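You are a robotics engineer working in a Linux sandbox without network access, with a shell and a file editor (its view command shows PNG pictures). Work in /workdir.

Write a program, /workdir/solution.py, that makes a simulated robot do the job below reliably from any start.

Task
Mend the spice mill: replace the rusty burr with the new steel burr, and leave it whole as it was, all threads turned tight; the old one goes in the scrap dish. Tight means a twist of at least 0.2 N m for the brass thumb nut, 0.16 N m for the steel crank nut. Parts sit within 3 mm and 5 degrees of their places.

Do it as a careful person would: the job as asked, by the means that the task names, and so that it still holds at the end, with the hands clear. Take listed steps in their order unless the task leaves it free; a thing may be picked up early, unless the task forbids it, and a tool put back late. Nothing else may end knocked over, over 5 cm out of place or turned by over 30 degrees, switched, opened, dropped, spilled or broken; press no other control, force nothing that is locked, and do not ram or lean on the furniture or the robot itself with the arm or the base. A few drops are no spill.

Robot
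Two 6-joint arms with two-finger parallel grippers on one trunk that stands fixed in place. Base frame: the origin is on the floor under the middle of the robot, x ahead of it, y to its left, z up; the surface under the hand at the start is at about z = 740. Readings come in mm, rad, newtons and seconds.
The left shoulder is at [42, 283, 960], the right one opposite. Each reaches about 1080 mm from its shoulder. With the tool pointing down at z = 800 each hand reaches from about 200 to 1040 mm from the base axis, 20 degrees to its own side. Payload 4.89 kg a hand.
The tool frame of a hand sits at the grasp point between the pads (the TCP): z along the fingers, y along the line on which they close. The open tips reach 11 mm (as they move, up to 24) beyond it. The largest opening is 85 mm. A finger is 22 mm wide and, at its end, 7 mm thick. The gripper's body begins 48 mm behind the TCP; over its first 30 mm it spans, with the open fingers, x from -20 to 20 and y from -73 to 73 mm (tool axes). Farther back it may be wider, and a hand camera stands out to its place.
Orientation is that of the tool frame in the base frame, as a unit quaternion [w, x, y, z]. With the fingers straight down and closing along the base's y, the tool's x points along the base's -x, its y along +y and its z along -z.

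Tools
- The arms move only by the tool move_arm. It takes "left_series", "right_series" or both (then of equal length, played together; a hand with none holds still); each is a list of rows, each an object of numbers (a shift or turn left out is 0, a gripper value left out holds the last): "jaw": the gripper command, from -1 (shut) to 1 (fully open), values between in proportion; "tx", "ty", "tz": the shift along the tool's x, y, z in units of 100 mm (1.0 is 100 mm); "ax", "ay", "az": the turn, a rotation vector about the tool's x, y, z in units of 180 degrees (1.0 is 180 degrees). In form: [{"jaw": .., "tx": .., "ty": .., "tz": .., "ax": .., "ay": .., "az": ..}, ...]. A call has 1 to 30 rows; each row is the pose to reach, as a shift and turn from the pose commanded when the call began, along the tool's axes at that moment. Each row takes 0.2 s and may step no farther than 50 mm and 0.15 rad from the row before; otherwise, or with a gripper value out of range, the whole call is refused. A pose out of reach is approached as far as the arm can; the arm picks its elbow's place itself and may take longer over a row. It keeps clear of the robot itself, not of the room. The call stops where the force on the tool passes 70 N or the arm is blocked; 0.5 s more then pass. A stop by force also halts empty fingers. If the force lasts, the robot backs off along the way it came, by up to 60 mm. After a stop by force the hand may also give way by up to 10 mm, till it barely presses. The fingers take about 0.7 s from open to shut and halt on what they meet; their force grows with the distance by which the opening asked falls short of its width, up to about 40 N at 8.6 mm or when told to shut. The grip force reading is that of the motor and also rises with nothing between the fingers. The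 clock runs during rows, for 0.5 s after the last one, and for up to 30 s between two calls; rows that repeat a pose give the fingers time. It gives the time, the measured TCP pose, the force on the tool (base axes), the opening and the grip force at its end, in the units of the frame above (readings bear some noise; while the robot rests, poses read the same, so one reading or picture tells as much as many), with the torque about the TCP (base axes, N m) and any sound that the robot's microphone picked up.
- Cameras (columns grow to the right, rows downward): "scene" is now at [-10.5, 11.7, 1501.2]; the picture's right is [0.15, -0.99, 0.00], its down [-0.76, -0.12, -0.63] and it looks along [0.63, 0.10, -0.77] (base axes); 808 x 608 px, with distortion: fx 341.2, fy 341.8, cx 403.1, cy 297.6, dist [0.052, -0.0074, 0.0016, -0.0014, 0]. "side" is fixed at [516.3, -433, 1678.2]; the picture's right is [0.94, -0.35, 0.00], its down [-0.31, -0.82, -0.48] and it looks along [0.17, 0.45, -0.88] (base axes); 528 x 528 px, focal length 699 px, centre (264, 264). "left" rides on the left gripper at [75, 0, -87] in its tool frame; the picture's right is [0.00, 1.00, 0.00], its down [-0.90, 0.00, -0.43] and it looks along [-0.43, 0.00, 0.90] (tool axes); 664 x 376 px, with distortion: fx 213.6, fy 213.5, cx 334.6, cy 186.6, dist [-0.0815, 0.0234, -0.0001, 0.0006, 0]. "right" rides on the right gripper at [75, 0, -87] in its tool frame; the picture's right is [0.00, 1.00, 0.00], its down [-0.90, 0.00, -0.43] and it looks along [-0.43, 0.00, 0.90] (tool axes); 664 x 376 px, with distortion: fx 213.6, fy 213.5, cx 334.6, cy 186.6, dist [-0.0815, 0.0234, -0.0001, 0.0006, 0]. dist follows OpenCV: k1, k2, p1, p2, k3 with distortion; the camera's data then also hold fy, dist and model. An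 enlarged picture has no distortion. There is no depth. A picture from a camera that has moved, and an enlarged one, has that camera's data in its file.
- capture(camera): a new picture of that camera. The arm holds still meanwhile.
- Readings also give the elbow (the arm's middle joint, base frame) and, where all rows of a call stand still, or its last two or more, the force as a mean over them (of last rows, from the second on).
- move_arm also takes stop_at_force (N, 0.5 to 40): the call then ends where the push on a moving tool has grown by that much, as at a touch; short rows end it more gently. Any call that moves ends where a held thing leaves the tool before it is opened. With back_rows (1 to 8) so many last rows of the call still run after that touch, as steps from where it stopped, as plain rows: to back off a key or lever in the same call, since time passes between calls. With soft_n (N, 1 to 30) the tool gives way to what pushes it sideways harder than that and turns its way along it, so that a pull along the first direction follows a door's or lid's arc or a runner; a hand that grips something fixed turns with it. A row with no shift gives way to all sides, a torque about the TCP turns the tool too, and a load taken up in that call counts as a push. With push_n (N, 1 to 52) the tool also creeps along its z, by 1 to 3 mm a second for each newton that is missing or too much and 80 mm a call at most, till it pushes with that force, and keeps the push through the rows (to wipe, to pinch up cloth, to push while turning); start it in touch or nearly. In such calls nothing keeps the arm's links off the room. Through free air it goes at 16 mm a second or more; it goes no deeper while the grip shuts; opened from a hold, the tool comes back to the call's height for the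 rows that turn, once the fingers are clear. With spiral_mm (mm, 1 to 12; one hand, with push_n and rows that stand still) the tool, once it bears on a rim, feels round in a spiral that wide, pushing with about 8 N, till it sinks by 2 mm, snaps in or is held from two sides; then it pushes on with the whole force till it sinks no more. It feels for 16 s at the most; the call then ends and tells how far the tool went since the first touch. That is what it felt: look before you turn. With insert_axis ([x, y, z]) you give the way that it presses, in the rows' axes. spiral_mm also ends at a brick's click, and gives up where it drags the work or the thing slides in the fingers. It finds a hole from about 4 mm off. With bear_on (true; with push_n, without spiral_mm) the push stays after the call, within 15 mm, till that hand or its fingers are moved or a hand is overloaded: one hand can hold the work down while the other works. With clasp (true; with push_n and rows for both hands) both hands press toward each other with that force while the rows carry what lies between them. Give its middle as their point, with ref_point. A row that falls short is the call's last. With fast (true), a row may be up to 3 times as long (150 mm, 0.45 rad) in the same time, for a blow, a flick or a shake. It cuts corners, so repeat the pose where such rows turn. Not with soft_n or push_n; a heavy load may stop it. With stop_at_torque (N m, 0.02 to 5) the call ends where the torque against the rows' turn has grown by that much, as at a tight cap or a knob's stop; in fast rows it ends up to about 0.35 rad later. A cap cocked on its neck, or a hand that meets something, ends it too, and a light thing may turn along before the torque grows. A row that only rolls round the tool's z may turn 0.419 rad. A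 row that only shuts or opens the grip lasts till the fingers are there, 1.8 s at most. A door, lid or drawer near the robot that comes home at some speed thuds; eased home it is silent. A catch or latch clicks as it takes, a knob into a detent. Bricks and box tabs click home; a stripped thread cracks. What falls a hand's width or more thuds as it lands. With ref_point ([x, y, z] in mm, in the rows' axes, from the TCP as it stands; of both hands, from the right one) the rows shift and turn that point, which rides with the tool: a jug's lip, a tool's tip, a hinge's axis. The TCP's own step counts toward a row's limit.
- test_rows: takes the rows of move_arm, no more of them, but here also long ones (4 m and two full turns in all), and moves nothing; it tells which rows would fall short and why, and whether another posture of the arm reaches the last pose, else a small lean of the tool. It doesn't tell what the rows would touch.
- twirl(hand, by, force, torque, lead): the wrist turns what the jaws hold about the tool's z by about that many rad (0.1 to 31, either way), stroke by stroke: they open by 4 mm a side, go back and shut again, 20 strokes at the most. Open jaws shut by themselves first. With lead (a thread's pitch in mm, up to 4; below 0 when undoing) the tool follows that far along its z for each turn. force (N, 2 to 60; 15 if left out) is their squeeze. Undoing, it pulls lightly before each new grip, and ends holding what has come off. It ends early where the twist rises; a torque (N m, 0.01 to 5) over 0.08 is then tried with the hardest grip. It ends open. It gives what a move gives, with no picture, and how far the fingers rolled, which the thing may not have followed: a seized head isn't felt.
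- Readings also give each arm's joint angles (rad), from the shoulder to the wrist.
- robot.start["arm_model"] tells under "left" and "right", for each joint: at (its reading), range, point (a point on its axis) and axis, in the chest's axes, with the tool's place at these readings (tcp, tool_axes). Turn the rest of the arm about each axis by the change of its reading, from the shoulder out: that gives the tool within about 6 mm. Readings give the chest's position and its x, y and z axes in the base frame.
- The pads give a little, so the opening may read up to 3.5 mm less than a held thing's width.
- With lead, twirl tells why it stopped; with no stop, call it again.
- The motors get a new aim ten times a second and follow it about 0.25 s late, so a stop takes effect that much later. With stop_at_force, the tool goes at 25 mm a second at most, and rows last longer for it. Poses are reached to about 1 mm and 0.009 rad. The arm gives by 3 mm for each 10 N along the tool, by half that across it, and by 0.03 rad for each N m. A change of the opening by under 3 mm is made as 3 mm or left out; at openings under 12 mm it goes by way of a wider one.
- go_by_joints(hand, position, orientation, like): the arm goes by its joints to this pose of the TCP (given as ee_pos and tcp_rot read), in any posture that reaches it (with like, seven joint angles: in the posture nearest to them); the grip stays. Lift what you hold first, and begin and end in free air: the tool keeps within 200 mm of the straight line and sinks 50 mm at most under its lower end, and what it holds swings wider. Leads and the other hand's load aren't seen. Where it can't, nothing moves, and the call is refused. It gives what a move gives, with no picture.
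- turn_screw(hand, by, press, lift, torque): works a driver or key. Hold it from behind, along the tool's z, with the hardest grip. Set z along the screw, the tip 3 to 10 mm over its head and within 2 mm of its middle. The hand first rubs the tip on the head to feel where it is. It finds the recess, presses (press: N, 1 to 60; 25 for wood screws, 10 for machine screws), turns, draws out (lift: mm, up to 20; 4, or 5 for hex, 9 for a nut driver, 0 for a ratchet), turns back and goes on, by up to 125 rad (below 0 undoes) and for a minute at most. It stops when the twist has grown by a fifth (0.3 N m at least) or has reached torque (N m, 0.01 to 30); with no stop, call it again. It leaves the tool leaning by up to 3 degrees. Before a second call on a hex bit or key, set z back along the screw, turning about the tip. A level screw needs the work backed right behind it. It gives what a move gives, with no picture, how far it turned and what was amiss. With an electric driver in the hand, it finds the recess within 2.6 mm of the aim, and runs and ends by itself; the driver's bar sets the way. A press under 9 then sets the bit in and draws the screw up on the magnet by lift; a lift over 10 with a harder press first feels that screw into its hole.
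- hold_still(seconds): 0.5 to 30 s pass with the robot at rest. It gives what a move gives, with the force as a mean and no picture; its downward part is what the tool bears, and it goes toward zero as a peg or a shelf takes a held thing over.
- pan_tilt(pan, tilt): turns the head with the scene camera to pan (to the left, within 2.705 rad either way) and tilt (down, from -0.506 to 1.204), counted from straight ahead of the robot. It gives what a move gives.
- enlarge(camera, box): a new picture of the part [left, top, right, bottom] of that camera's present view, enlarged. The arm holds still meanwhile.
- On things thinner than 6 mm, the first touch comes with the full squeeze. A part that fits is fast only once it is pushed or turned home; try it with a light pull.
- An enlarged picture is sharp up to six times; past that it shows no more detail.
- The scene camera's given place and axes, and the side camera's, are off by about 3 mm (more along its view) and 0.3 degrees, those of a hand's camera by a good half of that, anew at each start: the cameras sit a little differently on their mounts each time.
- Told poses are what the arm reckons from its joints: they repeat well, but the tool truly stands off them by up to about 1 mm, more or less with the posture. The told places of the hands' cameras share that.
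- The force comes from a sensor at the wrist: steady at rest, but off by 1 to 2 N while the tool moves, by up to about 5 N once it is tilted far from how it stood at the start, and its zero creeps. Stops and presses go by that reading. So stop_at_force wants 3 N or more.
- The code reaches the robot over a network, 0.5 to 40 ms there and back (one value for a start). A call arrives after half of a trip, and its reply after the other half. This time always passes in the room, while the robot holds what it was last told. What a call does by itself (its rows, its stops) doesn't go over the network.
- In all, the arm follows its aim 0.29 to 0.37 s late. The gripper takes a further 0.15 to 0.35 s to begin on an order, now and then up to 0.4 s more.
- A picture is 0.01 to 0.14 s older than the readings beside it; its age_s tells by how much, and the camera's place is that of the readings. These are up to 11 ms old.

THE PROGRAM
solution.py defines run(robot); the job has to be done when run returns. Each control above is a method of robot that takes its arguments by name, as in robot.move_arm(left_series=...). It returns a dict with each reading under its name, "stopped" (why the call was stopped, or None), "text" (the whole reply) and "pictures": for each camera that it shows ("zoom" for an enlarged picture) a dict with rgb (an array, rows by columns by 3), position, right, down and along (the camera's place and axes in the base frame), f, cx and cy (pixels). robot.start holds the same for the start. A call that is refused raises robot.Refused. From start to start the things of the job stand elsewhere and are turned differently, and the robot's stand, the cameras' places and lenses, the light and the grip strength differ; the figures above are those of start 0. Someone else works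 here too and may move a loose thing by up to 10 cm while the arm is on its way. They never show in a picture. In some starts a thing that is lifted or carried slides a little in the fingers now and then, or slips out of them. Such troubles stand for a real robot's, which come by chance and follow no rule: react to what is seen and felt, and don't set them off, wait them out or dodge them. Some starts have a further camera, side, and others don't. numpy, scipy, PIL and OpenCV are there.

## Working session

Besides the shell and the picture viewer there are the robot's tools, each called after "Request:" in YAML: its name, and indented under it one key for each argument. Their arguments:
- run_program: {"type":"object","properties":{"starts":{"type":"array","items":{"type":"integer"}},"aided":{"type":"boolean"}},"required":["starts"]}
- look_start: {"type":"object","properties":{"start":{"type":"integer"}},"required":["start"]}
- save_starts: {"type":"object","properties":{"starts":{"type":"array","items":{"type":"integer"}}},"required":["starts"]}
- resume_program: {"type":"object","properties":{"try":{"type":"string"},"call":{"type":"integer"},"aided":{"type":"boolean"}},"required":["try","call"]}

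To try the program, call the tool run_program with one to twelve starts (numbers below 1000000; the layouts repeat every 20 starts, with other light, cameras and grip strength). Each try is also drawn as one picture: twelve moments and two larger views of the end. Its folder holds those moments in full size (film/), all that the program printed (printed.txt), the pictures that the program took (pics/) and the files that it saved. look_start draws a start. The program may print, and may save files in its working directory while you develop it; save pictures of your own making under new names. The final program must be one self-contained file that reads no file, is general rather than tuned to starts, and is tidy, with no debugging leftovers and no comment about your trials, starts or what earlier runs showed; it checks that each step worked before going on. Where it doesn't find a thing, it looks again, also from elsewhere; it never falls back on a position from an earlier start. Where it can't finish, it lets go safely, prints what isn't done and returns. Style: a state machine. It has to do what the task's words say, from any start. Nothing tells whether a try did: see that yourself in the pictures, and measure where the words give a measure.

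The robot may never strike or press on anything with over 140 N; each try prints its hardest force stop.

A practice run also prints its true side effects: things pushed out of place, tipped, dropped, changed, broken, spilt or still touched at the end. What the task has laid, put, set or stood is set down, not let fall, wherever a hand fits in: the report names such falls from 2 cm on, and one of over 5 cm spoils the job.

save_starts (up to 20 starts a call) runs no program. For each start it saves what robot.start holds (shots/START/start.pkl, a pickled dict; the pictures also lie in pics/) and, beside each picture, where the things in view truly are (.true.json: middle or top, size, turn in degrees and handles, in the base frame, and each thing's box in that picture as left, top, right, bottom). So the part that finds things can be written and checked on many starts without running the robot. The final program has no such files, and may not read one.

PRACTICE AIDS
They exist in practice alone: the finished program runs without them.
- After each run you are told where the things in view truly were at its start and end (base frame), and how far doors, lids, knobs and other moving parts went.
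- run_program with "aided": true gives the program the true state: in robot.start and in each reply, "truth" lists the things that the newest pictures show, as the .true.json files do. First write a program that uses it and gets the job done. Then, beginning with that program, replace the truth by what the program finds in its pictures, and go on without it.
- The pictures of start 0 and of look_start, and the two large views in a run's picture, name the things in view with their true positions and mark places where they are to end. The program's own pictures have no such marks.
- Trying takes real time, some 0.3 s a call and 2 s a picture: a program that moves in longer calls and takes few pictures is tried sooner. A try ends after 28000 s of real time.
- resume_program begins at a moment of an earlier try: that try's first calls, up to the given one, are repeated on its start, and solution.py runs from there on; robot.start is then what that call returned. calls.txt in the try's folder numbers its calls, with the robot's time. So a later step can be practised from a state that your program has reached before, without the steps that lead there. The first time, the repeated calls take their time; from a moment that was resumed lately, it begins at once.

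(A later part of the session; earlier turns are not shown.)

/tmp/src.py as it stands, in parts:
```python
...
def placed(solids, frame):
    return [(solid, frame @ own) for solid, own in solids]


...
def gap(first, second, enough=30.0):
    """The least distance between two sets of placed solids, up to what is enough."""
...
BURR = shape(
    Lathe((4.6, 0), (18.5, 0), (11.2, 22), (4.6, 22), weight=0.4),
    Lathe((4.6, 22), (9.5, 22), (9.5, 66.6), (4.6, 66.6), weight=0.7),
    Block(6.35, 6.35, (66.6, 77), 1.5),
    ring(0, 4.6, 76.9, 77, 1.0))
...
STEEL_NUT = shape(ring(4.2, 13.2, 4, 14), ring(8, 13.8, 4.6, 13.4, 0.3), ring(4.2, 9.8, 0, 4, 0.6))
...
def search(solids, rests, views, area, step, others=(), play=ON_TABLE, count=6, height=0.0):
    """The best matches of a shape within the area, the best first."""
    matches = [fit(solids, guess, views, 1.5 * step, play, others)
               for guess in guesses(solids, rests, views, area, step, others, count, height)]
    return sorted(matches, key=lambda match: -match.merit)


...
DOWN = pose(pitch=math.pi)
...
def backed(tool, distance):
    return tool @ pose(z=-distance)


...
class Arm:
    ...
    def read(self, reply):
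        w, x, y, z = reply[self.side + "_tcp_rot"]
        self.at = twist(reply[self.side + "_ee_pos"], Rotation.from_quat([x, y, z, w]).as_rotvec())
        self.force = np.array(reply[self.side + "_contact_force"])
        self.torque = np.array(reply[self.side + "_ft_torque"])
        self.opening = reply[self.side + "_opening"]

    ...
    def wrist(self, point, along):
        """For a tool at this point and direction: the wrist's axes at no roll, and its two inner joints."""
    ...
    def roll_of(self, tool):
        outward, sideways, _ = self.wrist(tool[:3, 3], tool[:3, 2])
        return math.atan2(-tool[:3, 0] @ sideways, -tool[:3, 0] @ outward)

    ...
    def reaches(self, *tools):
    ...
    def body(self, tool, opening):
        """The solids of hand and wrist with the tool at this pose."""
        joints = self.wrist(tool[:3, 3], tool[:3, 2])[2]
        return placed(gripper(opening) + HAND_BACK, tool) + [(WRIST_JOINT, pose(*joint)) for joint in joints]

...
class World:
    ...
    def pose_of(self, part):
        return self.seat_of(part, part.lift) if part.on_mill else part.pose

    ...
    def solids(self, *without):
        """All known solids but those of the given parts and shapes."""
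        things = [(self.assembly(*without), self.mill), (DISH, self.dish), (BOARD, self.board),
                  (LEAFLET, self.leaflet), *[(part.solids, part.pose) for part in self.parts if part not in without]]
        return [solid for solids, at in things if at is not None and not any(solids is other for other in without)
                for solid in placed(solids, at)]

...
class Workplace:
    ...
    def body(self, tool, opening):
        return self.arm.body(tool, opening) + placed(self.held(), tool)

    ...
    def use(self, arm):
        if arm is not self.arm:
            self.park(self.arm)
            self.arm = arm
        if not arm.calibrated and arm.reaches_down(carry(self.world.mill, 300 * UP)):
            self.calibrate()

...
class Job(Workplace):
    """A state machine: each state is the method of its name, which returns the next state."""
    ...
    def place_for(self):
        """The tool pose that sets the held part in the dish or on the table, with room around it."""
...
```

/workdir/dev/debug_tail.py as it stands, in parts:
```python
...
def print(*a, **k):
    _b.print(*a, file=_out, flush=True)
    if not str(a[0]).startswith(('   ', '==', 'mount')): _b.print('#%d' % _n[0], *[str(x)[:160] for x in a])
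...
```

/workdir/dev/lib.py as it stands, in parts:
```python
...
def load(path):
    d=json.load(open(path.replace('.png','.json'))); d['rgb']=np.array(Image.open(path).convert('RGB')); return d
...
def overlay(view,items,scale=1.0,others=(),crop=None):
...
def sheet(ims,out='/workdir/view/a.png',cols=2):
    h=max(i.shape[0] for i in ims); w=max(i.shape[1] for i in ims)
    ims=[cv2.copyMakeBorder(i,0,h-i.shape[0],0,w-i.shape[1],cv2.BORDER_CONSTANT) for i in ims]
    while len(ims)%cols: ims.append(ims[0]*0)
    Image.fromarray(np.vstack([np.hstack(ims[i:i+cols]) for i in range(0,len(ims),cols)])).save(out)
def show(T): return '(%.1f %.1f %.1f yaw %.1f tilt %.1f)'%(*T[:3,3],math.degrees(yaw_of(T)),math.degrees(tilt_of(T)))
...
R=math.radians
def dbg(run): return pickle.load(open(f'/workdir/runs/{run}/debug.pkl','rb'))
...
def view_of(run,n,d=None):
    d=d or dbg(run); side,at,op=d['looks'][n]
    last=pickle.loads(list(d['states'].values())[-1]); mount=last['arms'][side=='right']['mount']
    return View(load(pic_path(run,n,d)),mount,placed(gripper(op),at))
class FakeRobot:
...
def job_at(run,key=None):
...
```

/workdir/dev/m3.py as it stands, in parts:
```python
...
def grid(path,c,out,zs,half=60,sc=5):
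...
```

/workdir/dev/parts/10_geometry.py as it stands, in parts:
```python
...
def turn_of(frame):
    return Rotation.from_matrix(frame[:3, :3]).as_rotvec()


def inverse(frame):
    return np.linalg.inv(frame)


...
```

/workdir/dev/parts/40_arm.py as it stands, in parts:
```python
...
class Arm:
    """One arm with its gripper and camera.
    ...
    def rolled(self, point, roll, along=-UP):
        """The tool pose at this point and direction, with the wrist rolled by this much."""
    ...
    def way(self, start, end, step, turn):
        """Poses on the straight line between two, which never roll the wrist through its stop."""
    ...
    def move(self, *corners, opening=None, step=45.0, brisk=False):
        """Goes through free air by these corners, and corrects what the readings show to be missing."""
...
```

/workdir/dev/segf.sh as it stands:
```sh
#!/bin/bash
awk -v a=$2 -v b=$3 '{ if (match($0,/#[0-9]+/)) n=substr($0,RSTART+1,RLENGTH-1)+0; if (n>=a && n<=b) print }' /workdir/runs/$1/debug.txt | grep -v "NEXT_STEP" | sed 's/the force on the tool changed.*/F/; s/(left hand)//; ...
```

```bash
cd /workdir && dev/segf.sh 024_start8 258 305; echo; dev/segf.sh 024_start1 216 224
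```

```text
== SET_DOWN brass thumb nut #258 710s cpu 289
 held brass thumb nut d [-0.08 0.48 -0.5 ] turn [-0. 0.01 0. ] sup 0.72 pic 260 
 #261 716s l rows 12 {'saf': 4.0} (432.3 123.7 765.3 y48.7 t1.5) w 1.25 F [-0.6 0.6 -0.5] Tz -0.01 op 25.2 row 12 : F
 #262 718s l rows 1 (432.3 123.7 765.3 y48.7 t1.5) w 1.25 F [-0.4 0.5 -0.6] Tz -0.01 op 38.4 
 fit BRASS_NUT (429.0 121.1 756.0 y-33.7 t180.0) sup 0.68/0.63 d [0.04 0.44 0. ] dyaw 0.0 pics [264]
== APPROACH brass thumb nut #264 719s cpu 289
 grasp left TABLE (434.4 131.2 766.7 y-118.5 t40.0) w 26 rest tilt 90 place lean 50
 fit BRASS_NUT (429.3 121.3 756.0 y-33.7 t180.0) sup 0.79/0.77 d [ 0.35 0.27 -0. ] dyaw 0.0 pics [269]
 #270 728s l rows 2 (450.9 158.8 809.5 y-121.5 t38.1) w -2.22 F [-2.1 -1.3 5.3] Tz -0.13 op 41.2 row 2 : the force on the tool passed its limit at 70 
brass thumb nut: the left arm was stopped: stopped in row 2 : the force on the tool passed its limit at 70 N (the readings are from after the stop); the commanded pose is
== RECOVER brass thumb nut #270 728s cpu 290
 #271 729s l rows 1 (450.7 158.4 810.0 y-120.9 t38.5) w -2.22 F [-2.8 -2.6 6.7] Tz -0.21 op 41.2 
== LOCATE brass thumb nut #272 730s cpu 290
 search_part 14s ['(427.3 116.0 736.1 y89.7 t19.6) 0.75/0.72', '(427.2 116.0 736.1 y-90.9 t19.9) 0.74/0.70', '(431.4 124.0 738.0 y178.5 t13.0) 0.72/0.69'] pics [274, 276,
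 fit BRASS_NUT (429.2 121.2 736.8 y88.4 t1.0) sup 0.70/0.68 d [1.89 5.18 0.73] dyaw -1.3 pics [281, 283, 285]
 search_part 4s ['(429.1 120.8 756.2 y-0.0 t178.4) 0.72/0.70', '(429.1 120.8 756.2 y-31.1 t178.4) 0.71/0.70', '(429.2 121.2 736.7 y-0.0 t1.2) 0.70/0.69'] pics [281, 283, 
 examined (427.3 116.0 736.1 y89.7 t19.6) -> (429.1 120.8 756.2 y-0.0 t178.4) 0.72/0.70
 HUNT brass thumb nut 28s (429.1 120.8 756.2 y-0.0 t178.4) middle [429. 121. 748.] mill [602. 232.] TRUE [(444, 376, 748, 'y-109 t0'), (428, 121, 748, 'y1 t180')]
== APPROACH brass thumb nut #285 758s cpu 309
 grasp left TABLE (432.2 131.5 767.1 y-107.2 t38.6) w 26 rest tilt 90 place lean 50
 fit BRASS_NUT (429.1 121.2 756.2 y-64.8 t178.4) sup 0.80/0.79 d [-0.07 0.36 -0. ] dyaw -64.8 pics [288]
 #291 772s l rows 7 {'saf': 6} (441.8 122.5 767.1 y-172.1 t38.7) w -2.83 F [1.1 0.2 4.3] Tz -0.04 op 41.6 
== PICK brass thumb nut #291 772s cpu 310
 #292 774s l rows 1 (441.9 122.6 767.2 y-172.2 t38.7) w -2.83 F [1. 0.3 4.7] Tz -0.03 op 25.6 
 #293 775s l rows 1 {'saf': 8} (441.9 122.7 772.3 y-172.2 t38.6) w -2.83 F [1.4 0. 3. ] Tz -0.06 op 25.6 
== SET_DOWN brass thumb nut #295 777s cpu 310
 held brass thumb nut d [ 0.67 -0.55 0.35] turn [ 0.01 -0.54 -0.14] sup 0.71 pic 298 
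 #299 786s l rows 12 {'saf': 4.0} (411.7 117.7 767.4 y-175.1 t49.6) w -2.56 F [-0.3 -0.9 -4.4] Tz 0.16 op 25.6 
brass thumb nut: it didn't touch down
== RECOVER brass thumb nut #299 786s cpu 310
== SET_DOWN brass thumb nut #301 789s cpu 310
 held brass thumb nut d [ 0.13 -0.03 -0.54] turn [ 0. -0.49 -0.07] sup 0.70 pic 303 
 #304 794s l rows 12 {'saf': 4.0} (410.5 116.9 770.3 y-175.3 t50.5) w -2.56 F [ 0.1 -1.3 -4. ] Tz 0.20 op 25.6 
brass thumb nut: it didn't touch down
== RECOVER brass thumb nut #304 794s cpu 311

== APPROACH rusty burr #218 563s cpu 191
 grasp right TABLE (685.6 -81.1 767.8 y167.8 t37.7) w 19 rest tilt 0 place lean 60
 fit BURR (638.4 -70.8 758.5 y-99.0 t97.7) sup 0.00/0.00 d [0. 0. 0.] dyaw 0.0 pics [222]
== LOCATE rusty burr #222 574s cpu 192
 fit MILL (550.4 6.8 740.0 y-10.5 t0.0) sup 0.72/0.71 d [-0.11 0.14 0. ] dyaw 0.1 pics [224, 226, 228]
 fit BURR (551.6 9.4 845.6 y1.6 t1.6) sup 0.24/0.20 d [ 0.27 1.52 -2.43] dyaw 9.1 pics [224, 226, 228]
 fit BURR (553.1 8.0 851.4 y-10.9 t1.1) sup 0.27/0.25 d [ 1.7 0.15 -2.58] dyaw -3.4 pics [224, 226, 228]
 fit BURR (551.2 9.4 845.4 y29.6 t0.8) sup 0.27/0.22 d [-0.21 1.53 -2.64] dyaw 22.1 pics [224, 226, 228]
 fit BURR (544.1 0.2 842.9 y-51.0 t0.4) sup 0.19/0.17 d [1.76 1.42 0.92] dyaw -28.5 pics [224, 226, 228]
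 fit BURR (544.2 -0.1 842.8 y-47.8 t0.9) sup 0.19/0.18 d [1.86 1.06 0.81] dyaw -10.3 pics [224, 226, 228]
 fit BURR (544.1 0.3 844.9 y-37.9 t1.4) sup 0.20/0.18 d [ 1.69 1.49 -3.14] dyaw -15.4 pics [224, 226, 228]
 fit BURR (552.7 8.3 852.7 y-13.3 t0.0) sup 0.25/0.24 d [-0.4 0.32 1.28] dyaw -2.4 pics [224, 226, 228]
 search_part 44s [] pics [224, 226, 228]
 search_part 36s ['(638.4 -69.4 761.9 y-98.6 t98.7) 0.45/0.40', '(637.0 -74.8 760.0 y126.9 t96.9) 0.37/0.36', '(637.1 -73.5 761.3 y-103.3 t97.0) 0.37/0.35'] pics [230, 23
 fit BURR (638.8 -70.8 758.1 y-99.1 t97.6) sup 0.60/0.57 d [ 0.39 -1.4 -3.79] dyaw -0.5 pics [237, 239, 241]
 search_part 4s ['(638.7 -70.9 758.0 y-99.1 t97.6) 0.60/0.57', '(640.4 -71.6 756.4 y-101.0 t87.0) 0.28/0.26', '(702.9 -84.6 751.3 y91.5 t84.6) 0.24/0.22'] pics [237, 239,
 colour rusty burr (638.8 -70.8 758.1 y-99.1 t97.6) [-0.34 -0.42 -0.24] True
 examined (638.4 -69.4 761.9 y-98.6 t98.7) -> (638.8 -70.8 758.1 y-99.1 t97.6) 0.60/0.57
 HUNT rusty burr 80s (638.8 -70.8 758.1 y-99.1 t97.6) middle [675. -74. 758.] mill [550. 7.] TRUE [(676, -79, 753, 'y-120 t97')]
```

```bash
cd /workdir && cat > /tmp/a.py <<'EOF'
exec(open('/workdir/dev/lib.py').read())
run='024_start8'; d=dbg(run)
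job=job_at(run,(270,'RECOVER')); arm=job.arm; w=job.world; part=job.part
tool=w.pose_of(part)@job.grasp.tool
print('mill',show(w.mill),'tool',show(tool@DOWN),tool[:3,2],tool[:3,0])
for back in (0,30,55):
    b=arm.body(backed(tool,back),41)
    print(back,['%.0f'%gap([s],w.solids(part),99) for s in b])
print(arm.wrist(tool[:3,3],tool[:3,2]), arm.base)
for n in (264,269): print(n, show(d['looks'][n][1]@DOWN))
ims=[overlay(view_of(run,n,d),[w.solids(part)],1.0) for n in (264,269,274,276)]
sheet(ims)
EOF
python3 /tmp/a.py; sed -n 263,272p runs/024_start8/calls.txt; ls runs/024_start8/film
```

```text
mill (601.8 231.8 740.0 yaw 37.6 tilt 0.0) tool (434.8 131.4 766.7 yaw -118.5 tilt 40.0) [-0.31 -0.56 -0.77] [ 0.37  0.67 -0.64]
0 ['49', '45', '19', '95', '99', '71', '22', '13', '8', '26', '49', '99', '99']
30 ['57', '47', '1', '92', '92', '62', '6', '4', '8', '25', '63', '99', '99']
55 ['38', '26', '0', '80', '81', '59', '4', '-5', '13', '33', '80', '99', '99']
(array([ 0.94, -0.04, -0.35]), array([-0.17,  0.82, -0.54]), (array([415.39, 272.  , 986.73]), array([420.95, 404.88, 986.73]))) [ 60.  420.  960.1]
264 (431.5 122.6 820.5 yaw 48.7 tilt 1.5)
269 (451.9 160.9 813.6 yaw -120.9 tilt 38.9)
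263 718.9 s move_arm
264 719.0 s enlarge
265 722.8 s move_arm
266 724.1 s move_arm
267 725.6 s move_arm
268 726.7 s move_arm
269 726.8 s enlarge
270 727.7 s move_arm
271 728.6 s move_arm
272 730.0 s move_arm
00_0s.png
01_85s.png
02_121s.png
03_145s.png
04_184s.png
05_253s.png
06_318s.png
07_400s.png
08_505s.png
09_640s.png
10_794s.png
11_959s.png
```

View /workdir/view/a.png

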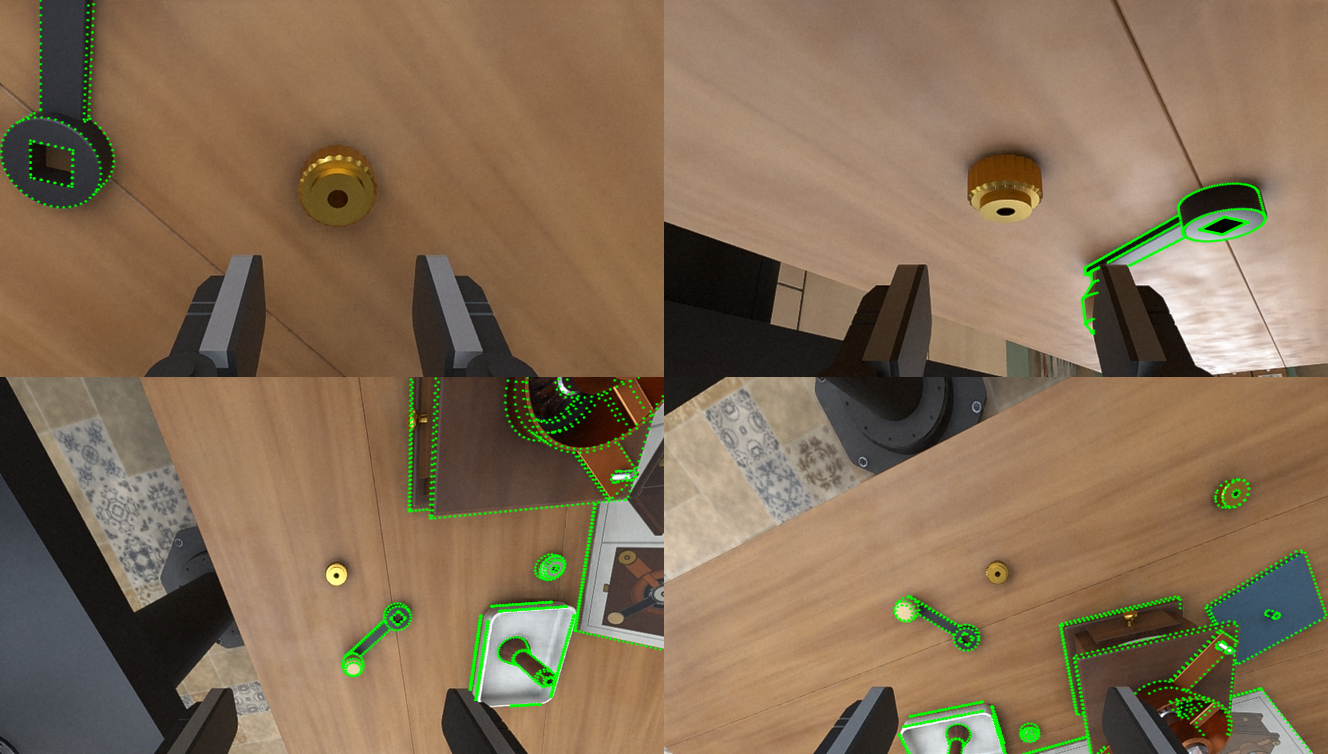

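```bash
cd /workdir && cat > /tmp/a.py <<'EOF'
exec(open('/workdir/dev/lib.py').read())
run='024_start8'; d=dbg(run)
job=job_at(run,(295,'SET_DOWN')); arm=job.arm; w=job.world; part=job.part; arm.at=arm.aim
t=job.place_for(); print(show(t@DOWN),t[:3,2],arm.roll_of(t),backed(t,242)[:3,3],arm.wrist(t[:3,3],t[:3,2]))
print(np.linalg.norm(arm.wrist(t[:3,3],t[:3,2])[2][1]-arm.base))
EOF
python3 /tmp/a.py; cat > solution.py <<'EOF'
import math, numpy as np
from scipy.spatial.transform import Rotation
def run(robot):
    r = robot.start
    print({k: r[k] for k in r if k.startswith('left') and k != 'left'})
    print(r['text'][:600])
    w, x, y, z = r['left_tcp_rot']; R = Rotation.from_quat([x, y, z, w]).as_matrix()
    rows = [dict(zip(('tx', 'ty', 'tz'), map(float, R.T @ np.array(v) / 100))) for v in ([0, 0, 50], [0, 0, 0], [0, 0, -15], [60, 0, -15], [0, 100, -15])]
    o = robot.test_rows(left_series=rows); print(o)
    o = robot.test_rows(left_series=rows[:1]); print(o)
EOF
```

```text
(410.9 117.8 765.9 yaw -174.7 tilt 49.9) [ 0.76  0.07 -0.64] -2.5498346641058944 [226.64 100.04 921.84] (array([ 0.59, -0.51,  0.63]), array([0.28, 0.86, 0.43]), (array([168.13, 150.64, 858.47]), array([255.13, 251.24, 858.47])))
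277.2832556157385
```

Request:
resume_program:
  try: "024_start8"
  call: 299

```text
start 8: the program ran to its end; ended at 787 s after 2 calls; force stops 1, the hardest at 70 N; side effects: spice nut is still touched; picture: runs/025_start8/film.png
truly, at the start (base frame, mm): wooden spice mill middle [601.0, 231.0, 836.0], turned -98.0 degrees; steel burr middle [544.0, 519.0, 778.0], turned -140.0 degrees; copper hopper middle [601.0, 231.0, 873.0], turned -53.0 degrees; mill crank middle [570.0, 208.0, 925.0], turned -143.0 degrees; brass thumb nut middle [551.0, 297.0, 853.0], turned -98.0 degrees; brass thumb nut middle [651.0, 166.0, 853.0], turned -98.0 degrees; steel crank nut middle [601.0, 231.0, 927.0], turned -98.0 degrees; rusty burr middle [601.0, 231.0, 880.0], turned -143.0 degrees; spice scrap top [638.0, -32.0, 744.0], turned -99.0 degrees; spare part board middle [602.0, 409.0, 750.0], turned -74.0 degrees; spice mill drawer middle [577.0, 235.0, 774.0], slid to 0.0 (shut 0.0, open 70.0)
truly, at the end (base frame, mm): wooden spice mill middle [659.0, 196.0, 836.0], turned -79.0 degrees; steel burr middle [659.0, 196.0, 880.0], turned -125.0 degrees; copper hopper middle [659.0, 196.0, 873.0], turned -34.0 degrees; mill crank middle [460.0, 30.0, 758.0], turned -146.0 degrees; brass thumb nut middle [444.0, 376.0, 748.0], turned -109.0 degrees; brass thumb nut middle [430.0, 121.0, 753.0], turned -73.0 degrees; steel crank nut middle [672.0, 74.0, 747.0], turned 121.0 degrees; rusty burr middle [635.0, -28.0, 782.0], turned -93.0 degrees; spice scrap top [638.0, -34.0, 744.0], turned -98.0 degrees; spice mill drawer middle [635.0, 192.0, 774.0], slid to 0.0 (shut 0.0, open 70.0); scrap dish middle [638.0, -34.0, 752.0],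 turned -98.0 degrees; spare part board middle [602.0, 409.0, 750.0], turned -74.0 degrees; spice mill leaflet middle [837.0, 195.0, 873.0], turned -88.0 degrees
truly, parts that move: spice mill drawer slides from 0 (shut) to 70 (open) mm: 0 at the start, 0 to 0 on the way, 0 at the end
{'left_ee_pos': [411.5, 117.8, 767.8], 'left_tcp_rot': [-0.021, 0.907, 0.04, 0.419], 'left_contact_force': [-0.3, -0.9, -4.4], 'left_ft_torque': [0.25, -0.42, 0.16], 'left_opening': 25.6, 'left_gripper_force': 36.8, 'left_joint angles': [0.707, 0.822, 0.0, 2.456, 3.964, 2.15, -2.557], 'left_elbow': [291.9, 213.0, 1249.0], 'left hand out of reach, approached as far as the arm can': "row 10 (row 10: the arm would meet the robot's body; short by 4.0 mm and 0.0 rad)", "left joints allow a turn about the tool's z of": [0.349, -5.585]}
clock: 786.5
left_ee_pos: [411.5, 117.8, 767.8]
left_tcp_rot: [-0.021, 0.907, 0.04, 0.419]
left_contact_force: [-0.3, -0.9, -4.4]
left_ft_torque: [0.25, -0.42, 0.16]
left_opening: 25.6
left_gripper_force: 36.8
left_joint angles: [0.707, 0.822, 0.0, 2.456, 3.964, 2.15, -2.557]
left_elbow: [291.9, 213.0, 1249.0]
left hand out of reach, approached as far as the arm can: row 10 (row 10: the arm would meet the robot's body; short by 4.0 mm and 0.0 rad)
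right_ee_pos: [430.6, -599.8, 1120.1]
right_tcp_rot: [0.001, 0.381, 0.925, 0.0]
right_contact_force: [0.2, 0.2, 0.2]
right_ft_torque: [-0.04, 0.05, 
{'stopped': None, 'text': "left hand would fall short: row 3, 4, 5 (row 3: the arm would meet the robot's body; short by 15.0 mm and 0.0 rad; no clear posture reaches the last pose from here; it does with the tool turned by [0.175, 0.017, 0.192] rad about the base axes)", 'left hand would fall short': "row 3, 4, 5 (row 3: the arm would meet the robot's body; short by 15.0 mm and 0.0 rad; no clear posture reaches the last pose from here; it does with the tool turned by [0.175, 0.017, 0.192] rad about the base axes)", 'pictures': {}}
{'stopped': None, 'text': 'every row is in reach', 'every row is in reach': '', 'pictures': {}}
```

```bash
cd /workdir && cat dev/parts/10_geometry.py dev/parts/20_models.py dev/parts/30_vision.py dev/parts/40_arm.py > solution.py && cat >> solution.py <<'EOF'

import pickle, re, time
def run(robot):
    arm = Arm(robot, 'left'); Arm(robot, 'right').move(Arm(robot, 'right').rolled([430, -600, 1120], 0), brisk=True)
    rng = np.random.default_rng(0); out = []; t0 = time.time()
    while len(out) < 2500 and time.time() - t0 < 480:
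        lean, az = rng.uniform(0, 1.12) * (rng.random() < 0.8), rng.uniform(0, math.tau)
        along = np.array([math.sin(lean) * math.cos(az), math.sin(lean) * math.sin(az), -math.cos(lean)])
        p = np.array([rng.uniform(170, 620), rng.uniform(-400, 650), rng.uniform(760, 900) if rng.random() < 0.7 else rng.uniform(900, 1150)])
        goal = arm.rolled(p, rng.uniform(-2.6, 2.6), along)
        x, y, _ = backed(goal, 242)[:3, 3] - arm.base
        if math.hypot(x, y) < 170: continue
        tools = arm.way(arm.aim, goal, 40.0, 0.2)[-30:]
        rows = []
        for tool in tools:
            change = inverse(arm.aim) @ tool
            rows.append(dict(zip(("tx", "ty", "tz", "ax", "ay", "az"), map(float, [*change[:3, 3] / 100, *turn_of(change) / math.pi]))))
        try: text = robot.test_rows(left_series=rows)['text']
        except robot.Refused as e: text = 'REFUSED ' + str(e)
        out.append((np.array(tools), text))
    pickle.dump((arm.base, out), open('probe.pkl', 'wb')); print(len(out))
EOF
```

```text
(no output)
```

Request:
run_program:
  starts: [0]
  aided: true

```text
start 0: the program ran to its end; ended at 88 s after 2501 calls; force stops 0; side effects: none; picture: runs/026_start0/film.png
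truly, at the start (base frame, mm): wooden spice mill middle [527.0, 77.0, 836.0], turned -109.0 degrees; steel burr middle [571.0, 326.0, 778.0], turned -26.0 degrees; copper hopper middle [527.0, 77.0, 873.0], turned -64.0 degrees; mill crank middle [492.0, 61.0, 925.0], turned -154.0 degrees; brass thumb nut middle [491.0, 151.0, 853.0], turned -109.0 degrees; brass thumb nut middle [562.0, 3.0, 853.0], turned -109.0 degrees; steel crank nut middle [527.0, 77.0, 927.0], turned -109.0 degrees; rusty burr middle [527.0, 77.0, 880.0], turned -154.0 degrees; spice scrap top [657.0, -152.0, 744.0], turned -90.0 degrees; spice mill drawer middle [504.0, 85.0, 774.0], slid to 0.0 (shut 0.0, open 70.0); spare part board middle [684.0, 320.0, 750.0], turned -94.0 degrees
truly, at the end (base frame, mm): wooden spice mill middle [527.0, 77.0, 836.0], turned -109.0 degrees; steel burr middle [571.0, 326.0, 778.0], turned -26.0 degrees; copper hopper middle [527.0, 77.0, 873.0], turned -64.0 degrees; mill crank middle [492.0, 61.0, 925.0], turned -154.0 degrees; brass thumb nut middle [491.0, 151.0, 853.0], turned -109.0 degrees; brass thumb nut middle [562.0, 3.0, 853.0], turned -109.0 degrees; steel crank nut middle [527.0, 77.0, 927.0], turned -109.0 degrees; rusty burr middle [527.0, 77.0, 880.0], turned -154.0 degrees; spice scrap top [657.0, -152.0, 744.0], turned -90.0 degrees; spice mill drawer middle [504.0, 85.0, 774.0], slid to 0.0 (shut 0.0, open 70.0); spare part board middle [684.0, 320.0, 750.0], turned -94.0 degrees
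truly, parts that move: spice mill drawer slides from 0 (shut) to 70 (open) mm: 0 at the start, 0 to 0 on the way, 0 at the end
2500
```

```bash
cd /workdir && cat > dev/t29.py <<'EOF'
exec(open('/workdir/dev/lib.py').read())
import re,collections
base,out=pickle.load(open('runs/026_start0/probe.pkl','rb'))
arm=Job(FakeRobot(dbg('024_start0')['start'])).arms[0]
why=collections.Counter(); S=[]
for tools,text in out:
    if text.startswith('REF'): why['refused '+text[:60]]+=1; continue
    m=re.search(r'\(row (\d+): ([^;]*);',text); n=int(m[1])-1 if m else len(tools)
    why[m[2] if m else 'ok']+=1
    for k,t in enumerate(tools[:n+1]): 
        if k>=min(n,len(tools))-3: S.append((t,'ok' if k<n else m[2]))
print(why)
pickle.dump(S,open('/tmp/S.pkl','wb'))
c=collections.Counter((w,arm.reaches(t)) for t,w in S); print(sorted(c.items()))
import matplotlib; matplotlib.use('Agg'); import matplotlib.pyplot as plt
fig,ax=plt.subplots(2,3,figsize=(15,10))
for t,w in S:
    pass
P=np.array([[backed(t,242)[:3,3],*arm.wrist(t[:3,3],t[:3,2])[2]] for t,w in S]); W=np.array([w for t,w in S]); Rr=np.array([arm.reaches(t) for t,w in S])
for j in range(3):
    for w in sorted(set(W),key=lambda w:w!='ok'):
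        s=(W==w)&Rr
        ax[0,j].plot(P[s,j,1],P[s,j,0],'.',ms=2 if w=='ok' else 4,label=w[:30],color='0.8' if w=='ok' else None); ax[1,j].plot(P[s,j,0],P[s,j,2],'.',ms=2 if w=='ok' else 4,color='0.8' if w=='ok' else None)
    ax[0,j].set_title(['centre','bend','bend2'][j]); ax[0,j].grid(); ax[1,j].grid()
ax[0,0].legend(); plt.tight_layout(); plt.savefig('view/a.png',dpi=80)
EOF
python3 dev/t29.py 2>&1 | tail -8
```

```text
Counter({'ok': 2047, "the arm would meet the robot's body": 152, 'the arm would meet the other arm': 122, 'joint 3 at its end (1 is at the shoulder)': 104, 'joint 6 at its end (1 is at the shoulder)': 74, 'the arm is stretched': 1})
[(('joint 3 at its end (1 is at the shoulder)', False), 104), (('joint 6 at its end (1 is at the shoulder)', False), 27), (('joint 6 at its end (1 is at the shoulder)', True), 47), (('ok', False), 1333), (('ok', True), 6167), (('the arm is stretched', False), 1), (('the arm would meet the other arm', False), 117), (('the arm would meet the other arm', True), 5), (("the arm would meet the robot's body", False), 144), (("the arm would meet the robot's body", True), 8)]
Traceback (most recent call last):
  File "/workdir/dev/t29.py", line 15, in <module>
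    import matplotlib; matplotlib.use('Agg'); import matplotlib.pyplot as plt
    ^^^^^^^^^^^^^^^^^
ModuleNotFoundError: No module named 'matplotlib'
```

```bash
cd /workdir && sed -i '/^import matplotlib/,$d' dev/t29.py && cat >> dev/t29.py <<'EOF'
for t,w in S:
    if w!='ok' and arm.reaches(t) and 'joint 6' not in w:
        j=arm.wrist(t[:3,3],t[:3,2])[2]; print(w[-12:],t[:3,3].round(),t[:3,2],'c',backed(t,242)[:3,3].round(),'b',j[0].round(),j[1].round())
k=0
for t,w in S:
    if 'joint 6' in w and arm.reaches(t):
        k+=1
        if k<8: print(w[:8],t[:3,3].round(),t[:3,2],'roll %.2f'%arm.roll_of(t), 'c',backed(t,242)[:3,3].round())
# what would a rule on the bend cost?
P=np.array([[t[:3,3],backed(t,242)[:3,3],*arm.wrist(t[:3,3],t[:3,2])[2]] for t,w in S]); W=np.array([w for t,w in S]); Rr=np.array([arm.reaches(t) for t,w in S])
body=np.array(['meet' in w for w in W]); ok=W=='ok'
print('body: bend x max',np.sort(P[body,2,0])[-12:].round(),' radius',np.sort(np.hypot(*P[body,2,:2].T))[-12:].round())
for lim in (170,190,210,230): print(lim,'body passes',(body&Rr&(P[:,2,0]>lim)).sum(),'ok kept',(ok&Rr&(P[:,2,0]>lim)).sum(),'of',(ok&Rr).sum())
EOF
python3 dev/t29.py 2>&1 | tail -26
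```

```text
[(('joint 3 at its end (1 is at the shoulder)', False), 104), (('joint 6 at its end (1 is at the shoulder)', False), 27), (('joint 6 at its end (1 is at the shoulder)', True), 47), (('ok', False), 1333), (('ok', True), 6167), (('the arm is stretched', False), 1), (('the arm would meet the other arm', False), 117), (('the arm would meet the other arm', True), 5), (("the arm would meet the robot's body", False), 144), (("the arm would meet the robot's body", True), 8)]
he other arm [ 246. -280.  903.] [-0.6  -0.37 -0.71] c [ 390. -191. 1075.] b [ 327. -114. 1088.] [ 430.  -30. 1088.]
he other arm [ 246. -311.  943.] [-0.74 -0.32 -0.59] c [ 426. -233. 1084.] b [ 366. -161. 1120.] [ 469.  -77. 1120.]
robot's body [266. 282. 885.] [-0.19 -0.8  -0.57] c [ 313.  475. 1023.] b [ 267.  431. 1100.] [ 175.  528. 1100.]
robot's body [381. 213. 789.] [ 0.82  0.23 -0.53] c [183. 158. 918.] b [126. 202. 849.] [207. 307. 849.]
he other arm [ 209. -267.  960.] [-0.66 -0.03 -0.75] c [ 370. -259. 1141.] b [ 318. -185. 1184.] [ 427. -109. 1184.]
robot's body [275. 483. 868.] [-0.12 -0.72 -0.68] c [ 303.  657. 1033.] b [ 276.  593. 1105.] [ 154.  644. 1105.]
robot's body [181.  68. 767.] [-0.57  0.13 -0.81] c [319.  37. 963.] b [ 253.   91. 1017.] [ 338.  194. 1017.]
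he other arm [ 267. -330.  872.] [-0.72  0.07 -0.69] c [ 442. -347. 1038.] b [ 395. -281. 1095.] [ 503. -204. 1095.]
he other arm [ 204. -287. 1116.] [-0.55 -0.42 -0.72] c [ 337. -184. 1290.] b [ 278. -104. 1288.] [ 385.  -25. 1288.]
robot's body [173. 301. 857.] [-0.61 -0.22 -0.76] c [ 321.  355. 1041.] b [ 248.  334. 1105.] [ 212.  462. 1105.]
robot's body [199. 252. 912.] [-0.44 -0.31 -0.84] c [ 305.  328. 1115.] b [ 220.  313. 1165.] [ 197.  444. 1165.]
robot's body [254. 486. 798.] [-0.05 -0.54 -0.84] c [ 267.  616. 1002.] b [ 240.  535. 1055.] [ 114.  578. 1055.]
robot's body [205. -12. 777.] [-0.17 -0.81 -0.56] c [247. 184. 913.] b [162. 224. 880.] [219. 344. 880.]
joint 6  [340. 543. 976.] [-0.27 -0.67 -0.7 ] roll 2.16 c [ 404.  704. 1144.]
joint 6  [405. 551. 952.] [ 0.  0. -1.] roll 2.43 c [ 405.  551. 1194.]
joint 6  [466. -19. 858.] [ 0.  0. -1.] roll -2.59 c [ 466.  -19. 1100.]
joint 6  [ 335.  562. 1056.] [ 0.09 -0.54 -0.83] roll 1.92 c [ 313.  694. 1258.]
joint 6  [313. -47. 828.] [-0.24  0.7  -0.67] roll -2.18 c [ 371. -217.  990.]
joint 6  [505. 583. 947.] [ 0.36 -0.67 -0.66] roll 2.07 c [ 419.  744. 1105.]
joint 6  [ 368. -134.  890.] [ 0.25 -0.84 -0.48] roll -2.38 c [ 308.   70. 1007.]
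body: bend x max [278. 285. 288. 299. 309. 310. 312. 318. 327. 366. 366. 395.]  radius [490. 503. 505. 507. 507. 509. 512. 519. 528. 558. 586. 654.]
170 body passes 11 ok kept 6048 of 6167
190 body passes 11 ok kept 5939 of 6167
210 body passes 11 ok kept 5806 of 6167
230 body passes 10 ok kept 5626 of 6167
```

```bash
cd /workdir && cat > /tmp/a.py <<'EOF'
exec(open('/workdir/dev/lib.py').read())
ims=[]
run='024_start1'; d=dbg(run); job=job_at(run,(218,'APPROACH')); w=job.world
print(show(d['looks'][222][1]@DOWN), d['looks'][222][1][:3,2], view_of(run,222,d).eye)
ims+=[overlay(view_of(run,n,d),[w.solids(w.old_burr),placed(BURR,w.old_burr.pose)],1.0) for n in (222,)]
run='024_start12'; d=dbg(run); key=[k for k in d['states'] if k[1]=='APPROACH' and 400<k[0]<412][0]; job=job_at(run,key); w=job.world
ns=[n for n in d['looks'] if 400<n<=412]; print(key,ns)
ims+=[overlay(view_of(run,n,d),[w.solids(w.steel_nut),placed(STEEL_NUT,w.steel_nut.pose)],1.0) for n in ns[-3:]]
sheet(ims)
EOF
python3 /tmp/a.py; dev/segf.sh 024_start12 396 430 | grep -v "fit STEEL" ; dev/segf.sh 024_start12 409 412 | grep "fit STEEL"
```

```text
(718.7 -88.2 811.4 yaw 167.6 tilt 37.3) [-0.59  0.13 -0.8 ] [ 830.36 -112.84  835.58]
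(409, 'APPROACH') [402, 405, 407, 409, 412]
== LOCATE steel crank nut #396 953s cpu 439
 fit MILL (428.3 118.8 740.0 y38.5 t0.0) sup 0.76/0.75 d [-0.23 0. -0. ] dyaw -0.1 pics [398, 400, 402]
 search_part 20s ['(455.5 130.0 850.3 y-125.1 t58.7) 0.47/0.42', '(439.9 118.5 868.0 y22.1 t138.9) 0.43/0.43', '(450.5 126.3 862.0 y-160.8 t51.6) 0.44/0.40'] pics [398, 4
 search_part 4s ['(453.3 125.0 866.1 y-162.0 t107.1) 0.81/0.76', '(439.2 121.7 863.9 y17.9 t74.7) 0.44/0.38', '(458.2 125.6 858.3 y17.8 t66.8) 0.38/0.35'] pics [405, 407,
 examined (455.5 130.0 850.3 y-125.1 t58.7) -> (453.3 125.0 866.1 y-162.0 t107.1) 0.81/0.76
 HUNT steel crank nut 35s (453.3 125.0 866.1 y-162.0 t107.1) middle [446. 122. 863.] mill [428. 119.] TRUE [(446, 123, 864, 'y-57 t108')]
== APPROACH steel crank nut #409 988s cpu 465
 grasp left TABLE (433.3 118.4 875.1 y-161.9 t47.1) w 27.5 rest tilt 20 place lean 40
== LOCATE steel crank nut #412 996s cpu 465
 fit MILL (428.1 118.8 740.0 y38.5 t0.0) sup 0.76/0.74 d [-0.19 -0.04 0. ] dyaw 0.0 pics [414, 416, 418]
 search_part 22s ['(448.7 127.0 842.0 y-149.4 t28.3) 0.47/0.39', '(443.5 122.1 856.8 y30.5 t153.2) 0.43/0.39', '(453.2 130.8 852.6 y30.0 t32.6) 0.43/0.39'] pics [414, 416
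 search_part 4s ['(450.1 136.2 849.7 y-125.9 t63.3) 0.42/0.38', '(458.1 130.1 850.4 y-162.1 t61.5) 0.37/0.33', '(441.4 128.4 858.7 y54.3 t113.0) 0.37/0.32'] pics [421, 42
 examined (448.7 127.0 842.0 y-149.4 t28.3) -> (448.7 127.0 842.0 y-149.4 t28.3) 0.00/0.00
 search_part 14s ['(605.1 188.9 767.1 y-150.5 t26.8) 0.43/0.40', '(619.9 195.3 762.5 y28.7 t154.7) 0.44/0.39', '(581.8 -5.0 766.5 y-158.4 t71.6) 0.28/0.28'] pics [427, 42
 search_part 5s ['(630.3 191.4 766.5 y-17.0 t62.8) 0.38/0.36', '(618.7 197.3 769.7 y161.5 t122.3) 0.35/0.33', '(625.4 201.6 761.6 y89.9 t62.6) 0.33/0.32'] pics [434, 436,
 examined (605.1 188.9 767.1 y-150.5 t26.8) -> (630.3 191.4 766.5 y-17.0 t62.8) 0.38/0.36
 search_part 3s ['(618.7 201.2 762.2 y-161.9 t57.5) 0.36/0.34', '(617.9 199.7 757.0 y149.4 t18.6) 0.31/0.28', '(619.3 196.1 769.5 y-33.1 t172.9) 0.29/0.26'] pics [440, 44
 examined (619.9 195.3 762.5 y28.7 t154.7) -> (618.7 201.2 762.2 y-161.9 t57.5) 0.36/0.34
 search_part 13s ['(421.5 339.1 758.4 y56.0 t72.9) 0.48/0.44', '(511.4 320.1 766.4 y107.5 t109.7) 0.43/0.39', '(502.9 333.8 770.8 y-73.1 t86.2) 0.43/0.38'] pics [446, 448
 search_part 2s [] pics [453, 455, 457]
 examined (421.5 339.1 758.4 y56.0 t72.9) -> (421.5 339.1 758.4 y56.0 t72.9) 0.00/0.00
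 search_part 2s ['(499.1 332.0 771.3 y162.9 t66.7) 0.35/0.26', '(514.2 326.9 771.4 y-18.0 t121.2) 0.26/0.24'] pics [459, 461, 463]
 examined (511.4 320.1 766.4 y107.5 t109.7) -> (511.4 320.1 766.4 y107.5 t109.7) 0.00/0.00
 search_part 18s ['(523.5 -146.4 749.2 y-55.1 t117.9) 0.44/0.41', '(525.2 -125.2 758.7 y111.3 t78.2) 0.41/0.39', '(536.2 -152.8 734.9 y131.0 t33.4) 0.41/0.38'] pics [465,
 search_part 3s ['(529.5 -155.0 758.8 y-2.6 t137.6) 0.35/0.30', '(529.3 -151.0 754.0 y177.9 t15.0) 0.30/0.29'] pics [472, 474, 476]
 examined (523.5 -146.4 749.2 y-55.1 t117.9) -> (523.5 -146.4 749.2 y-55.1 t117.9) 0.00/0.00
 search_part 4s ['(523.1 -111.5 756.2 y30.1 t31.8) 0.35/0.33', '(522.2 -111.2 758.7 y-101.4 t98.5) 0.35/0.32', '(519.8 -112.0 767.9 y-90.0 t125.8) 0.33/0.29'] pics [478, 
 examined (525.2 -125.2 758.7 y111.3 t78.2) -> (523.1 -111.5 756.2 y30.1 t31.8) 0.35/0.33
 search_part 15s ['(724.9 225.9 761.9 y-10.9 t88.2) 0.50/0.26', '(708.8 226.6 762.4 y-6.4 t81.8) 0.57/0.15'] pics [484, 486, 488]
 search_part 3s [] pics [491, 493, 495]
 examined (724.9 225.9 761.9 y-10.9 t88.2) -> (724.9 225.9 761.9 y-10.9 t88.2) 0.00/0.00
 search_part 16s ['(702.8 -34.2 753.7 y168.6 t98.7) 0.45/0.45', '(690.5 -33.0 753.1 y-9.5 t71.0) 0.35/0.32', '(510.3 -136.7 767.2 y-16.4 t104.5) 0.30/0.28'] pics [497, 49
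 search_part 3s [] pics [504, 506, 508]
 examined (702.8 -34.2 753.7 y168.6 t98.7) -> (705.3 -34.4 757.6 y171.1 t113.6) 0.30/0.28
 search_part 3s ['(518.5 -142.2 763.5 y-90.3 t62.4) 0.27/0.25', '(518.6 -129.5 770.5 y89.3 t116.1) 0.24/0.18'] pics [510, 512, 514]
 examined (510.3 -136.7 767.2 y-16.4 t104.5) -> (510.3 -136.7 767.2 y-16.4 t104.5) 0.00/0.00
 search_part 15s ['(535.0 707.4 731.4 y149.5 t25.6) 0.37/0.34', '(537.5 709.3 731.3 y-31.3 t27.2) 0.36/0.33', '(539.5 701.4 747.2 y-30.4 t154.5) 0.32/0.30'] pics [516, 51
 search_part 3s ['(527.2 694.1 749.6 y149.9 t28.6) 0.34/0.29', '(542.9 698.0 755.2 y14.8 t79.6) 0.33/0.25', '(528.2 692.0 758.2 y-163.0 t106.1) 0.27/0.23'] pics [523, 525
 examined (535.0 707.4 731.4 y149.5 t25.6) -> (535.0 707.4 731.4 y149.5 t25.6) 0.00/0.00
 search_part 18s ['(686.0 685.2 789.1 y47.3 t93.5) 0.52/0.29', '(579.3 641.1 779.4 y-13.9 t97.4) 0.44/0.34', '(674.4 694.5 771.1 y-142.7 t82.9) 0.48/0.30'] pics [529, 531
 search_part 3s ['(687.2 696.8 782.0 y90.5 t66.7) 0.26/0.23', '(685.8 682.9 787.4 y-90.5 t123.9) 0.24/0.21'] pics [536, 538, 540]
 examined (686.0 685.2 789.1 y47.3 t93.5) -> (686.0 685.2 789.1 y47.3 t93.5) 0.00/0.00
 search_part 3s ['(595.0 639.3 780.3 y167.1 t92.7) 0.33/0.31', '(583.2 637.6 768.5 y-150.0 t31.6) 0.30/0.29', '(581.0 640.6 782.3 y-24.0 t89.3) 0.30/0.20'] pics [542, 544
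 examined (579.3 641.1 779.4 y-13.9 t97.4) -> (579.3 641.1 779.4 y-13.9 t97.4) 0.00/0.00
 search_part 17s ['(372.6 -241.2 729.5 y169.7 t95.8) 0.52/0.35', '(374.9 -209.1 748.8 y-87.7 t65.4) 0.39/0.28', '(375.7 -202.4 765.0 y55.1 t125.1) 0.37/0.27'] pics [550, 
 search_part 2s ['(368.7 -238.0 749.1 y90.8 t64.5) 0.34/0.29', '(366.0 -251.6 754.4 y-92.6 t127.8) 0.27/0.25'] pics [557, 559, 561]
 examined (372.6 -241.2 729.5 y169.7 t95.8) -> (368.7 -238.0 749.1 y90.8 t64.5) 0.34/0.29
 search_part 2s ['(373.2 -211.1 752.4 y-128.6 t69.8) 0.38/0.31', '(374.4 -210.5 750.3 y-86.8 t68.6) 0.36/0.29', '(378.5 -198.4 756.1 y52.9 t113.0) 0.33/0.32'] pics [563, 
 examined (374.9 -209.1 748.8 y-87.7 t65.4) -> (373.2 -211.1 752.4 y-128.6 t69.8) 0.38/0.31
 search_part 12s ['(812.3 -531.1 761.3 y-104.9 t122.6) 0.43/0.21', '(816.1 -515.0 763.3 y71.9 t69.8) 0.27/0.23'] pics [569, 571, 573]
 search_part 15s ['(544.9 718.7 759.1 y-116.7 t107.1) 0.51/0.28', '(554.6 735.1 761.9 y138.1 t124.5) 0.38/0.38', '(544.4 697.5 753.3 y21.7 t71.7) 0.41/0.30'] pics [577, 5
 search_part 3s ['(550.2 725.6 758.2 y-90.3 t119.9) 0.40/0.25', '(546.0 710.3 755.7 y89.7 t59.8) 0.33/0.20'] pics [584, 586, 588]
 examined (544.9 718.7 759.1 y-116.7 t107.1) -> (544.9 718.7 759.1 y-116.7 t107.1) 0.00/0.00
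 search_part 2s ['(559.8 743.7 752.6 y12.4 t86.5) 0.27/0.26', '(544.7 741.0 755.0 y-175.3 t102.5) 0.24/0.24'] pics [590, 592, 594]
 examined (554.6 735.1 761.9 y138.1 t124.5) -> (554.6 735.1 761.9 y138.1 t124.5) 0.00/0.00
 search_part 14s ['(703.7 692.5 747.7 y130.8 t77.2) 0.33/0.33', '(702.8 693.6 749.1 y-58.6 t81.8) 0.30/0.28', '(710.1 677.1 750.8 y-41.1 t97.6) 0.29/0.26'] pics [596, 598
 search_part 3s ['(702.5 682.0 761.0 y-90.0 t61.1) 0.34/0.31', '(691.7 692.4 766.0 y-161.5 t57.3) 0.29/0.24', '(702.9 696.4 765.2 y90.1 t121.0) 0.26/0.24'] pics [603, 606
 examined (703.7 692.5 747.7 y130.8 t77.2) -> (703.7 692.5 747.7 y130.8 t77.2) 0.00/0.00
 HUNT steel crank nut 457s None middle None mill [428. 119.] TRUE [(446, 123, 864, 'y-57 t108')]
steel crank nut: the steel crank nut can't be found
 fit STEEL_NUT (451.0 125.8 866.1 y-151.6 t107.1) sup 0.25/0.22 d [-2.31 0.83 -0. ] dyaw 10.4 pics [412]
 fit STEEL_NUT (429.3 118.0 919.6 y0.5 t0.9) sup 0.22/0.20 d [ 0.22 1.26 -0.43] dyaw 0.5 pics [414, 416, 418]
 fit STEEL_NUT (430.4 109.0 938.0 y2.1 t1.5) sup 0.20/0.15 d [ 1.28 -1.76 6.03] dyaw 2.1 pics [414, 416, 418]
 fit STEEL_NUT (429.6 118.2 919.3 y0.5 t0.0) sup 0.21/0.17 d [ 0.23 0.16 -0.27] dyaw 0.0 pics [414, 416, 418]
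 fit STEEL_NUT (447.6 124.5 843.4 y-149.8 t15.5) sup 0.41/0.33 d [-1.1 -2.44 1.45] dyaw -0.4 pics [421, 423, 425]
 fit STEEL_NUT (607.1 187.2 764.2 y-151.3 t32.8) sup 0.20/0.16 d [ 1.93 -1.7 -2.82] dyaw -0.7 pics [434, 436, 438]
 fit STEEL_NUT (622.0 194.8 755.6 y29.7 t150.2) sup 0.32/0.28 d [ 2.17 -0.5 -6.89] dyaw 1.0 pics [440, 442, 444]
 fit STEEL_NUT (420.5 339.7 751.8 y57.9 t59.0) sup 0.40/0.34 d [-1.07 0.66 -6.66] dyaw 2.0 pics [453, 455, 457]
 fit STEEL_NUT (514.4 319.2 767.1 y105.6 t118.5) sup 0.33/0.31 d [ 2.96 -0.9 0.68] dyaw -2.0 pics [459, 461, 463]
 fit STEEL_NUT (523.7 -147.8 750.1 y-64.4 t105.6) sup 0.09/0.07 d [ 0.22 -1.41 0.9 ] dyaw -9.4 pics [472, 474, 476]
 fit STEEL_NUT (523.9 -125.5 756.8 y109.3 t71.5) sup 0.30/0.27 d [-1.29 -0.29 -1.83] dyaw -1.9 pics [478, 480, 482]
 fit STEEL_NUT (726.3 225.9 757.2 y-11.5 t88.4) sup 0.43/0.27 d [ 1.37 -0.06 -4.76] dyaw -0.6 pics [491, 493, 495]
 fit STEEL_NUT (705.3 -34.4 757.6 y171.1 t113.6) sup 0.30/0.28 d [ 2.41 -0.18 3.91] dyaw 2.5 pics [504, 506, 508]
 fit STEEL_NUT (513.3 -138.0 762.6 y170.4 t86.2) sup 0.33/0.32 d [ 3.02 -1.36 -4.55] dyaw -173.2 pics [510, 512, 514]
 fit STEEL_NUT (537.5 707.6 736.3 y148.0 t29.3) sup 0.30/0.27 d [2.51 0.2 4.82] dyaw -1.6 pics [523, 525, 527]
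 fit STEEL_NUT (689.5 685.3 792.3 y1.8 t113.2) sup 0.28/0.17 d [3.51 0.1 3.24] dyaw -45.4 pics [536, 538, 540]
 fit STEEL_NUT (579.7 641.2 778.4 y-13.6 t105.1) sup 0.29/0.26 d [ 0.37 0.08 -1.02] dyaw 0.3 pics [542, 544, 546]
 fit STEEL_NUT (373.7 -241.2 734.8 y168.6 t102.1) sup 0.34/0.20 d [1.08 0. 5.32] dyaw -1.0 pics [557, 559, 561]
 fit STEEL_NUT (376.1 -209.4 747.8 y-86.8 t67.3) sup 0.45/0.35 d [ 1.17 -0.24 -0.94] dyaw 0.8 pics [563, 565, 567]
 fit STEEL_NUT (543.0 715.9 767.7 y-121.6 t125.0) sup 0.34/0.17 d [-1.92 -2.78 8.68] dyaw -4.9 pics [584, 586, 588]
 fit STEEL_NUT (554.5 733.7 761.3 y137.8 t123.3) sup 0.19/0.18 d [-0.08 -1.4 -0.64] dyaw -0.3 pics [590, 592, 594]
 fit STEEL_NUT (703.9 692.3 745.0 y130.3 t76.6) sup 0.27/0.14 d [ 0.18 -0.11 -2.69] dyaw -0.5 pics [603, 606, 608]
```

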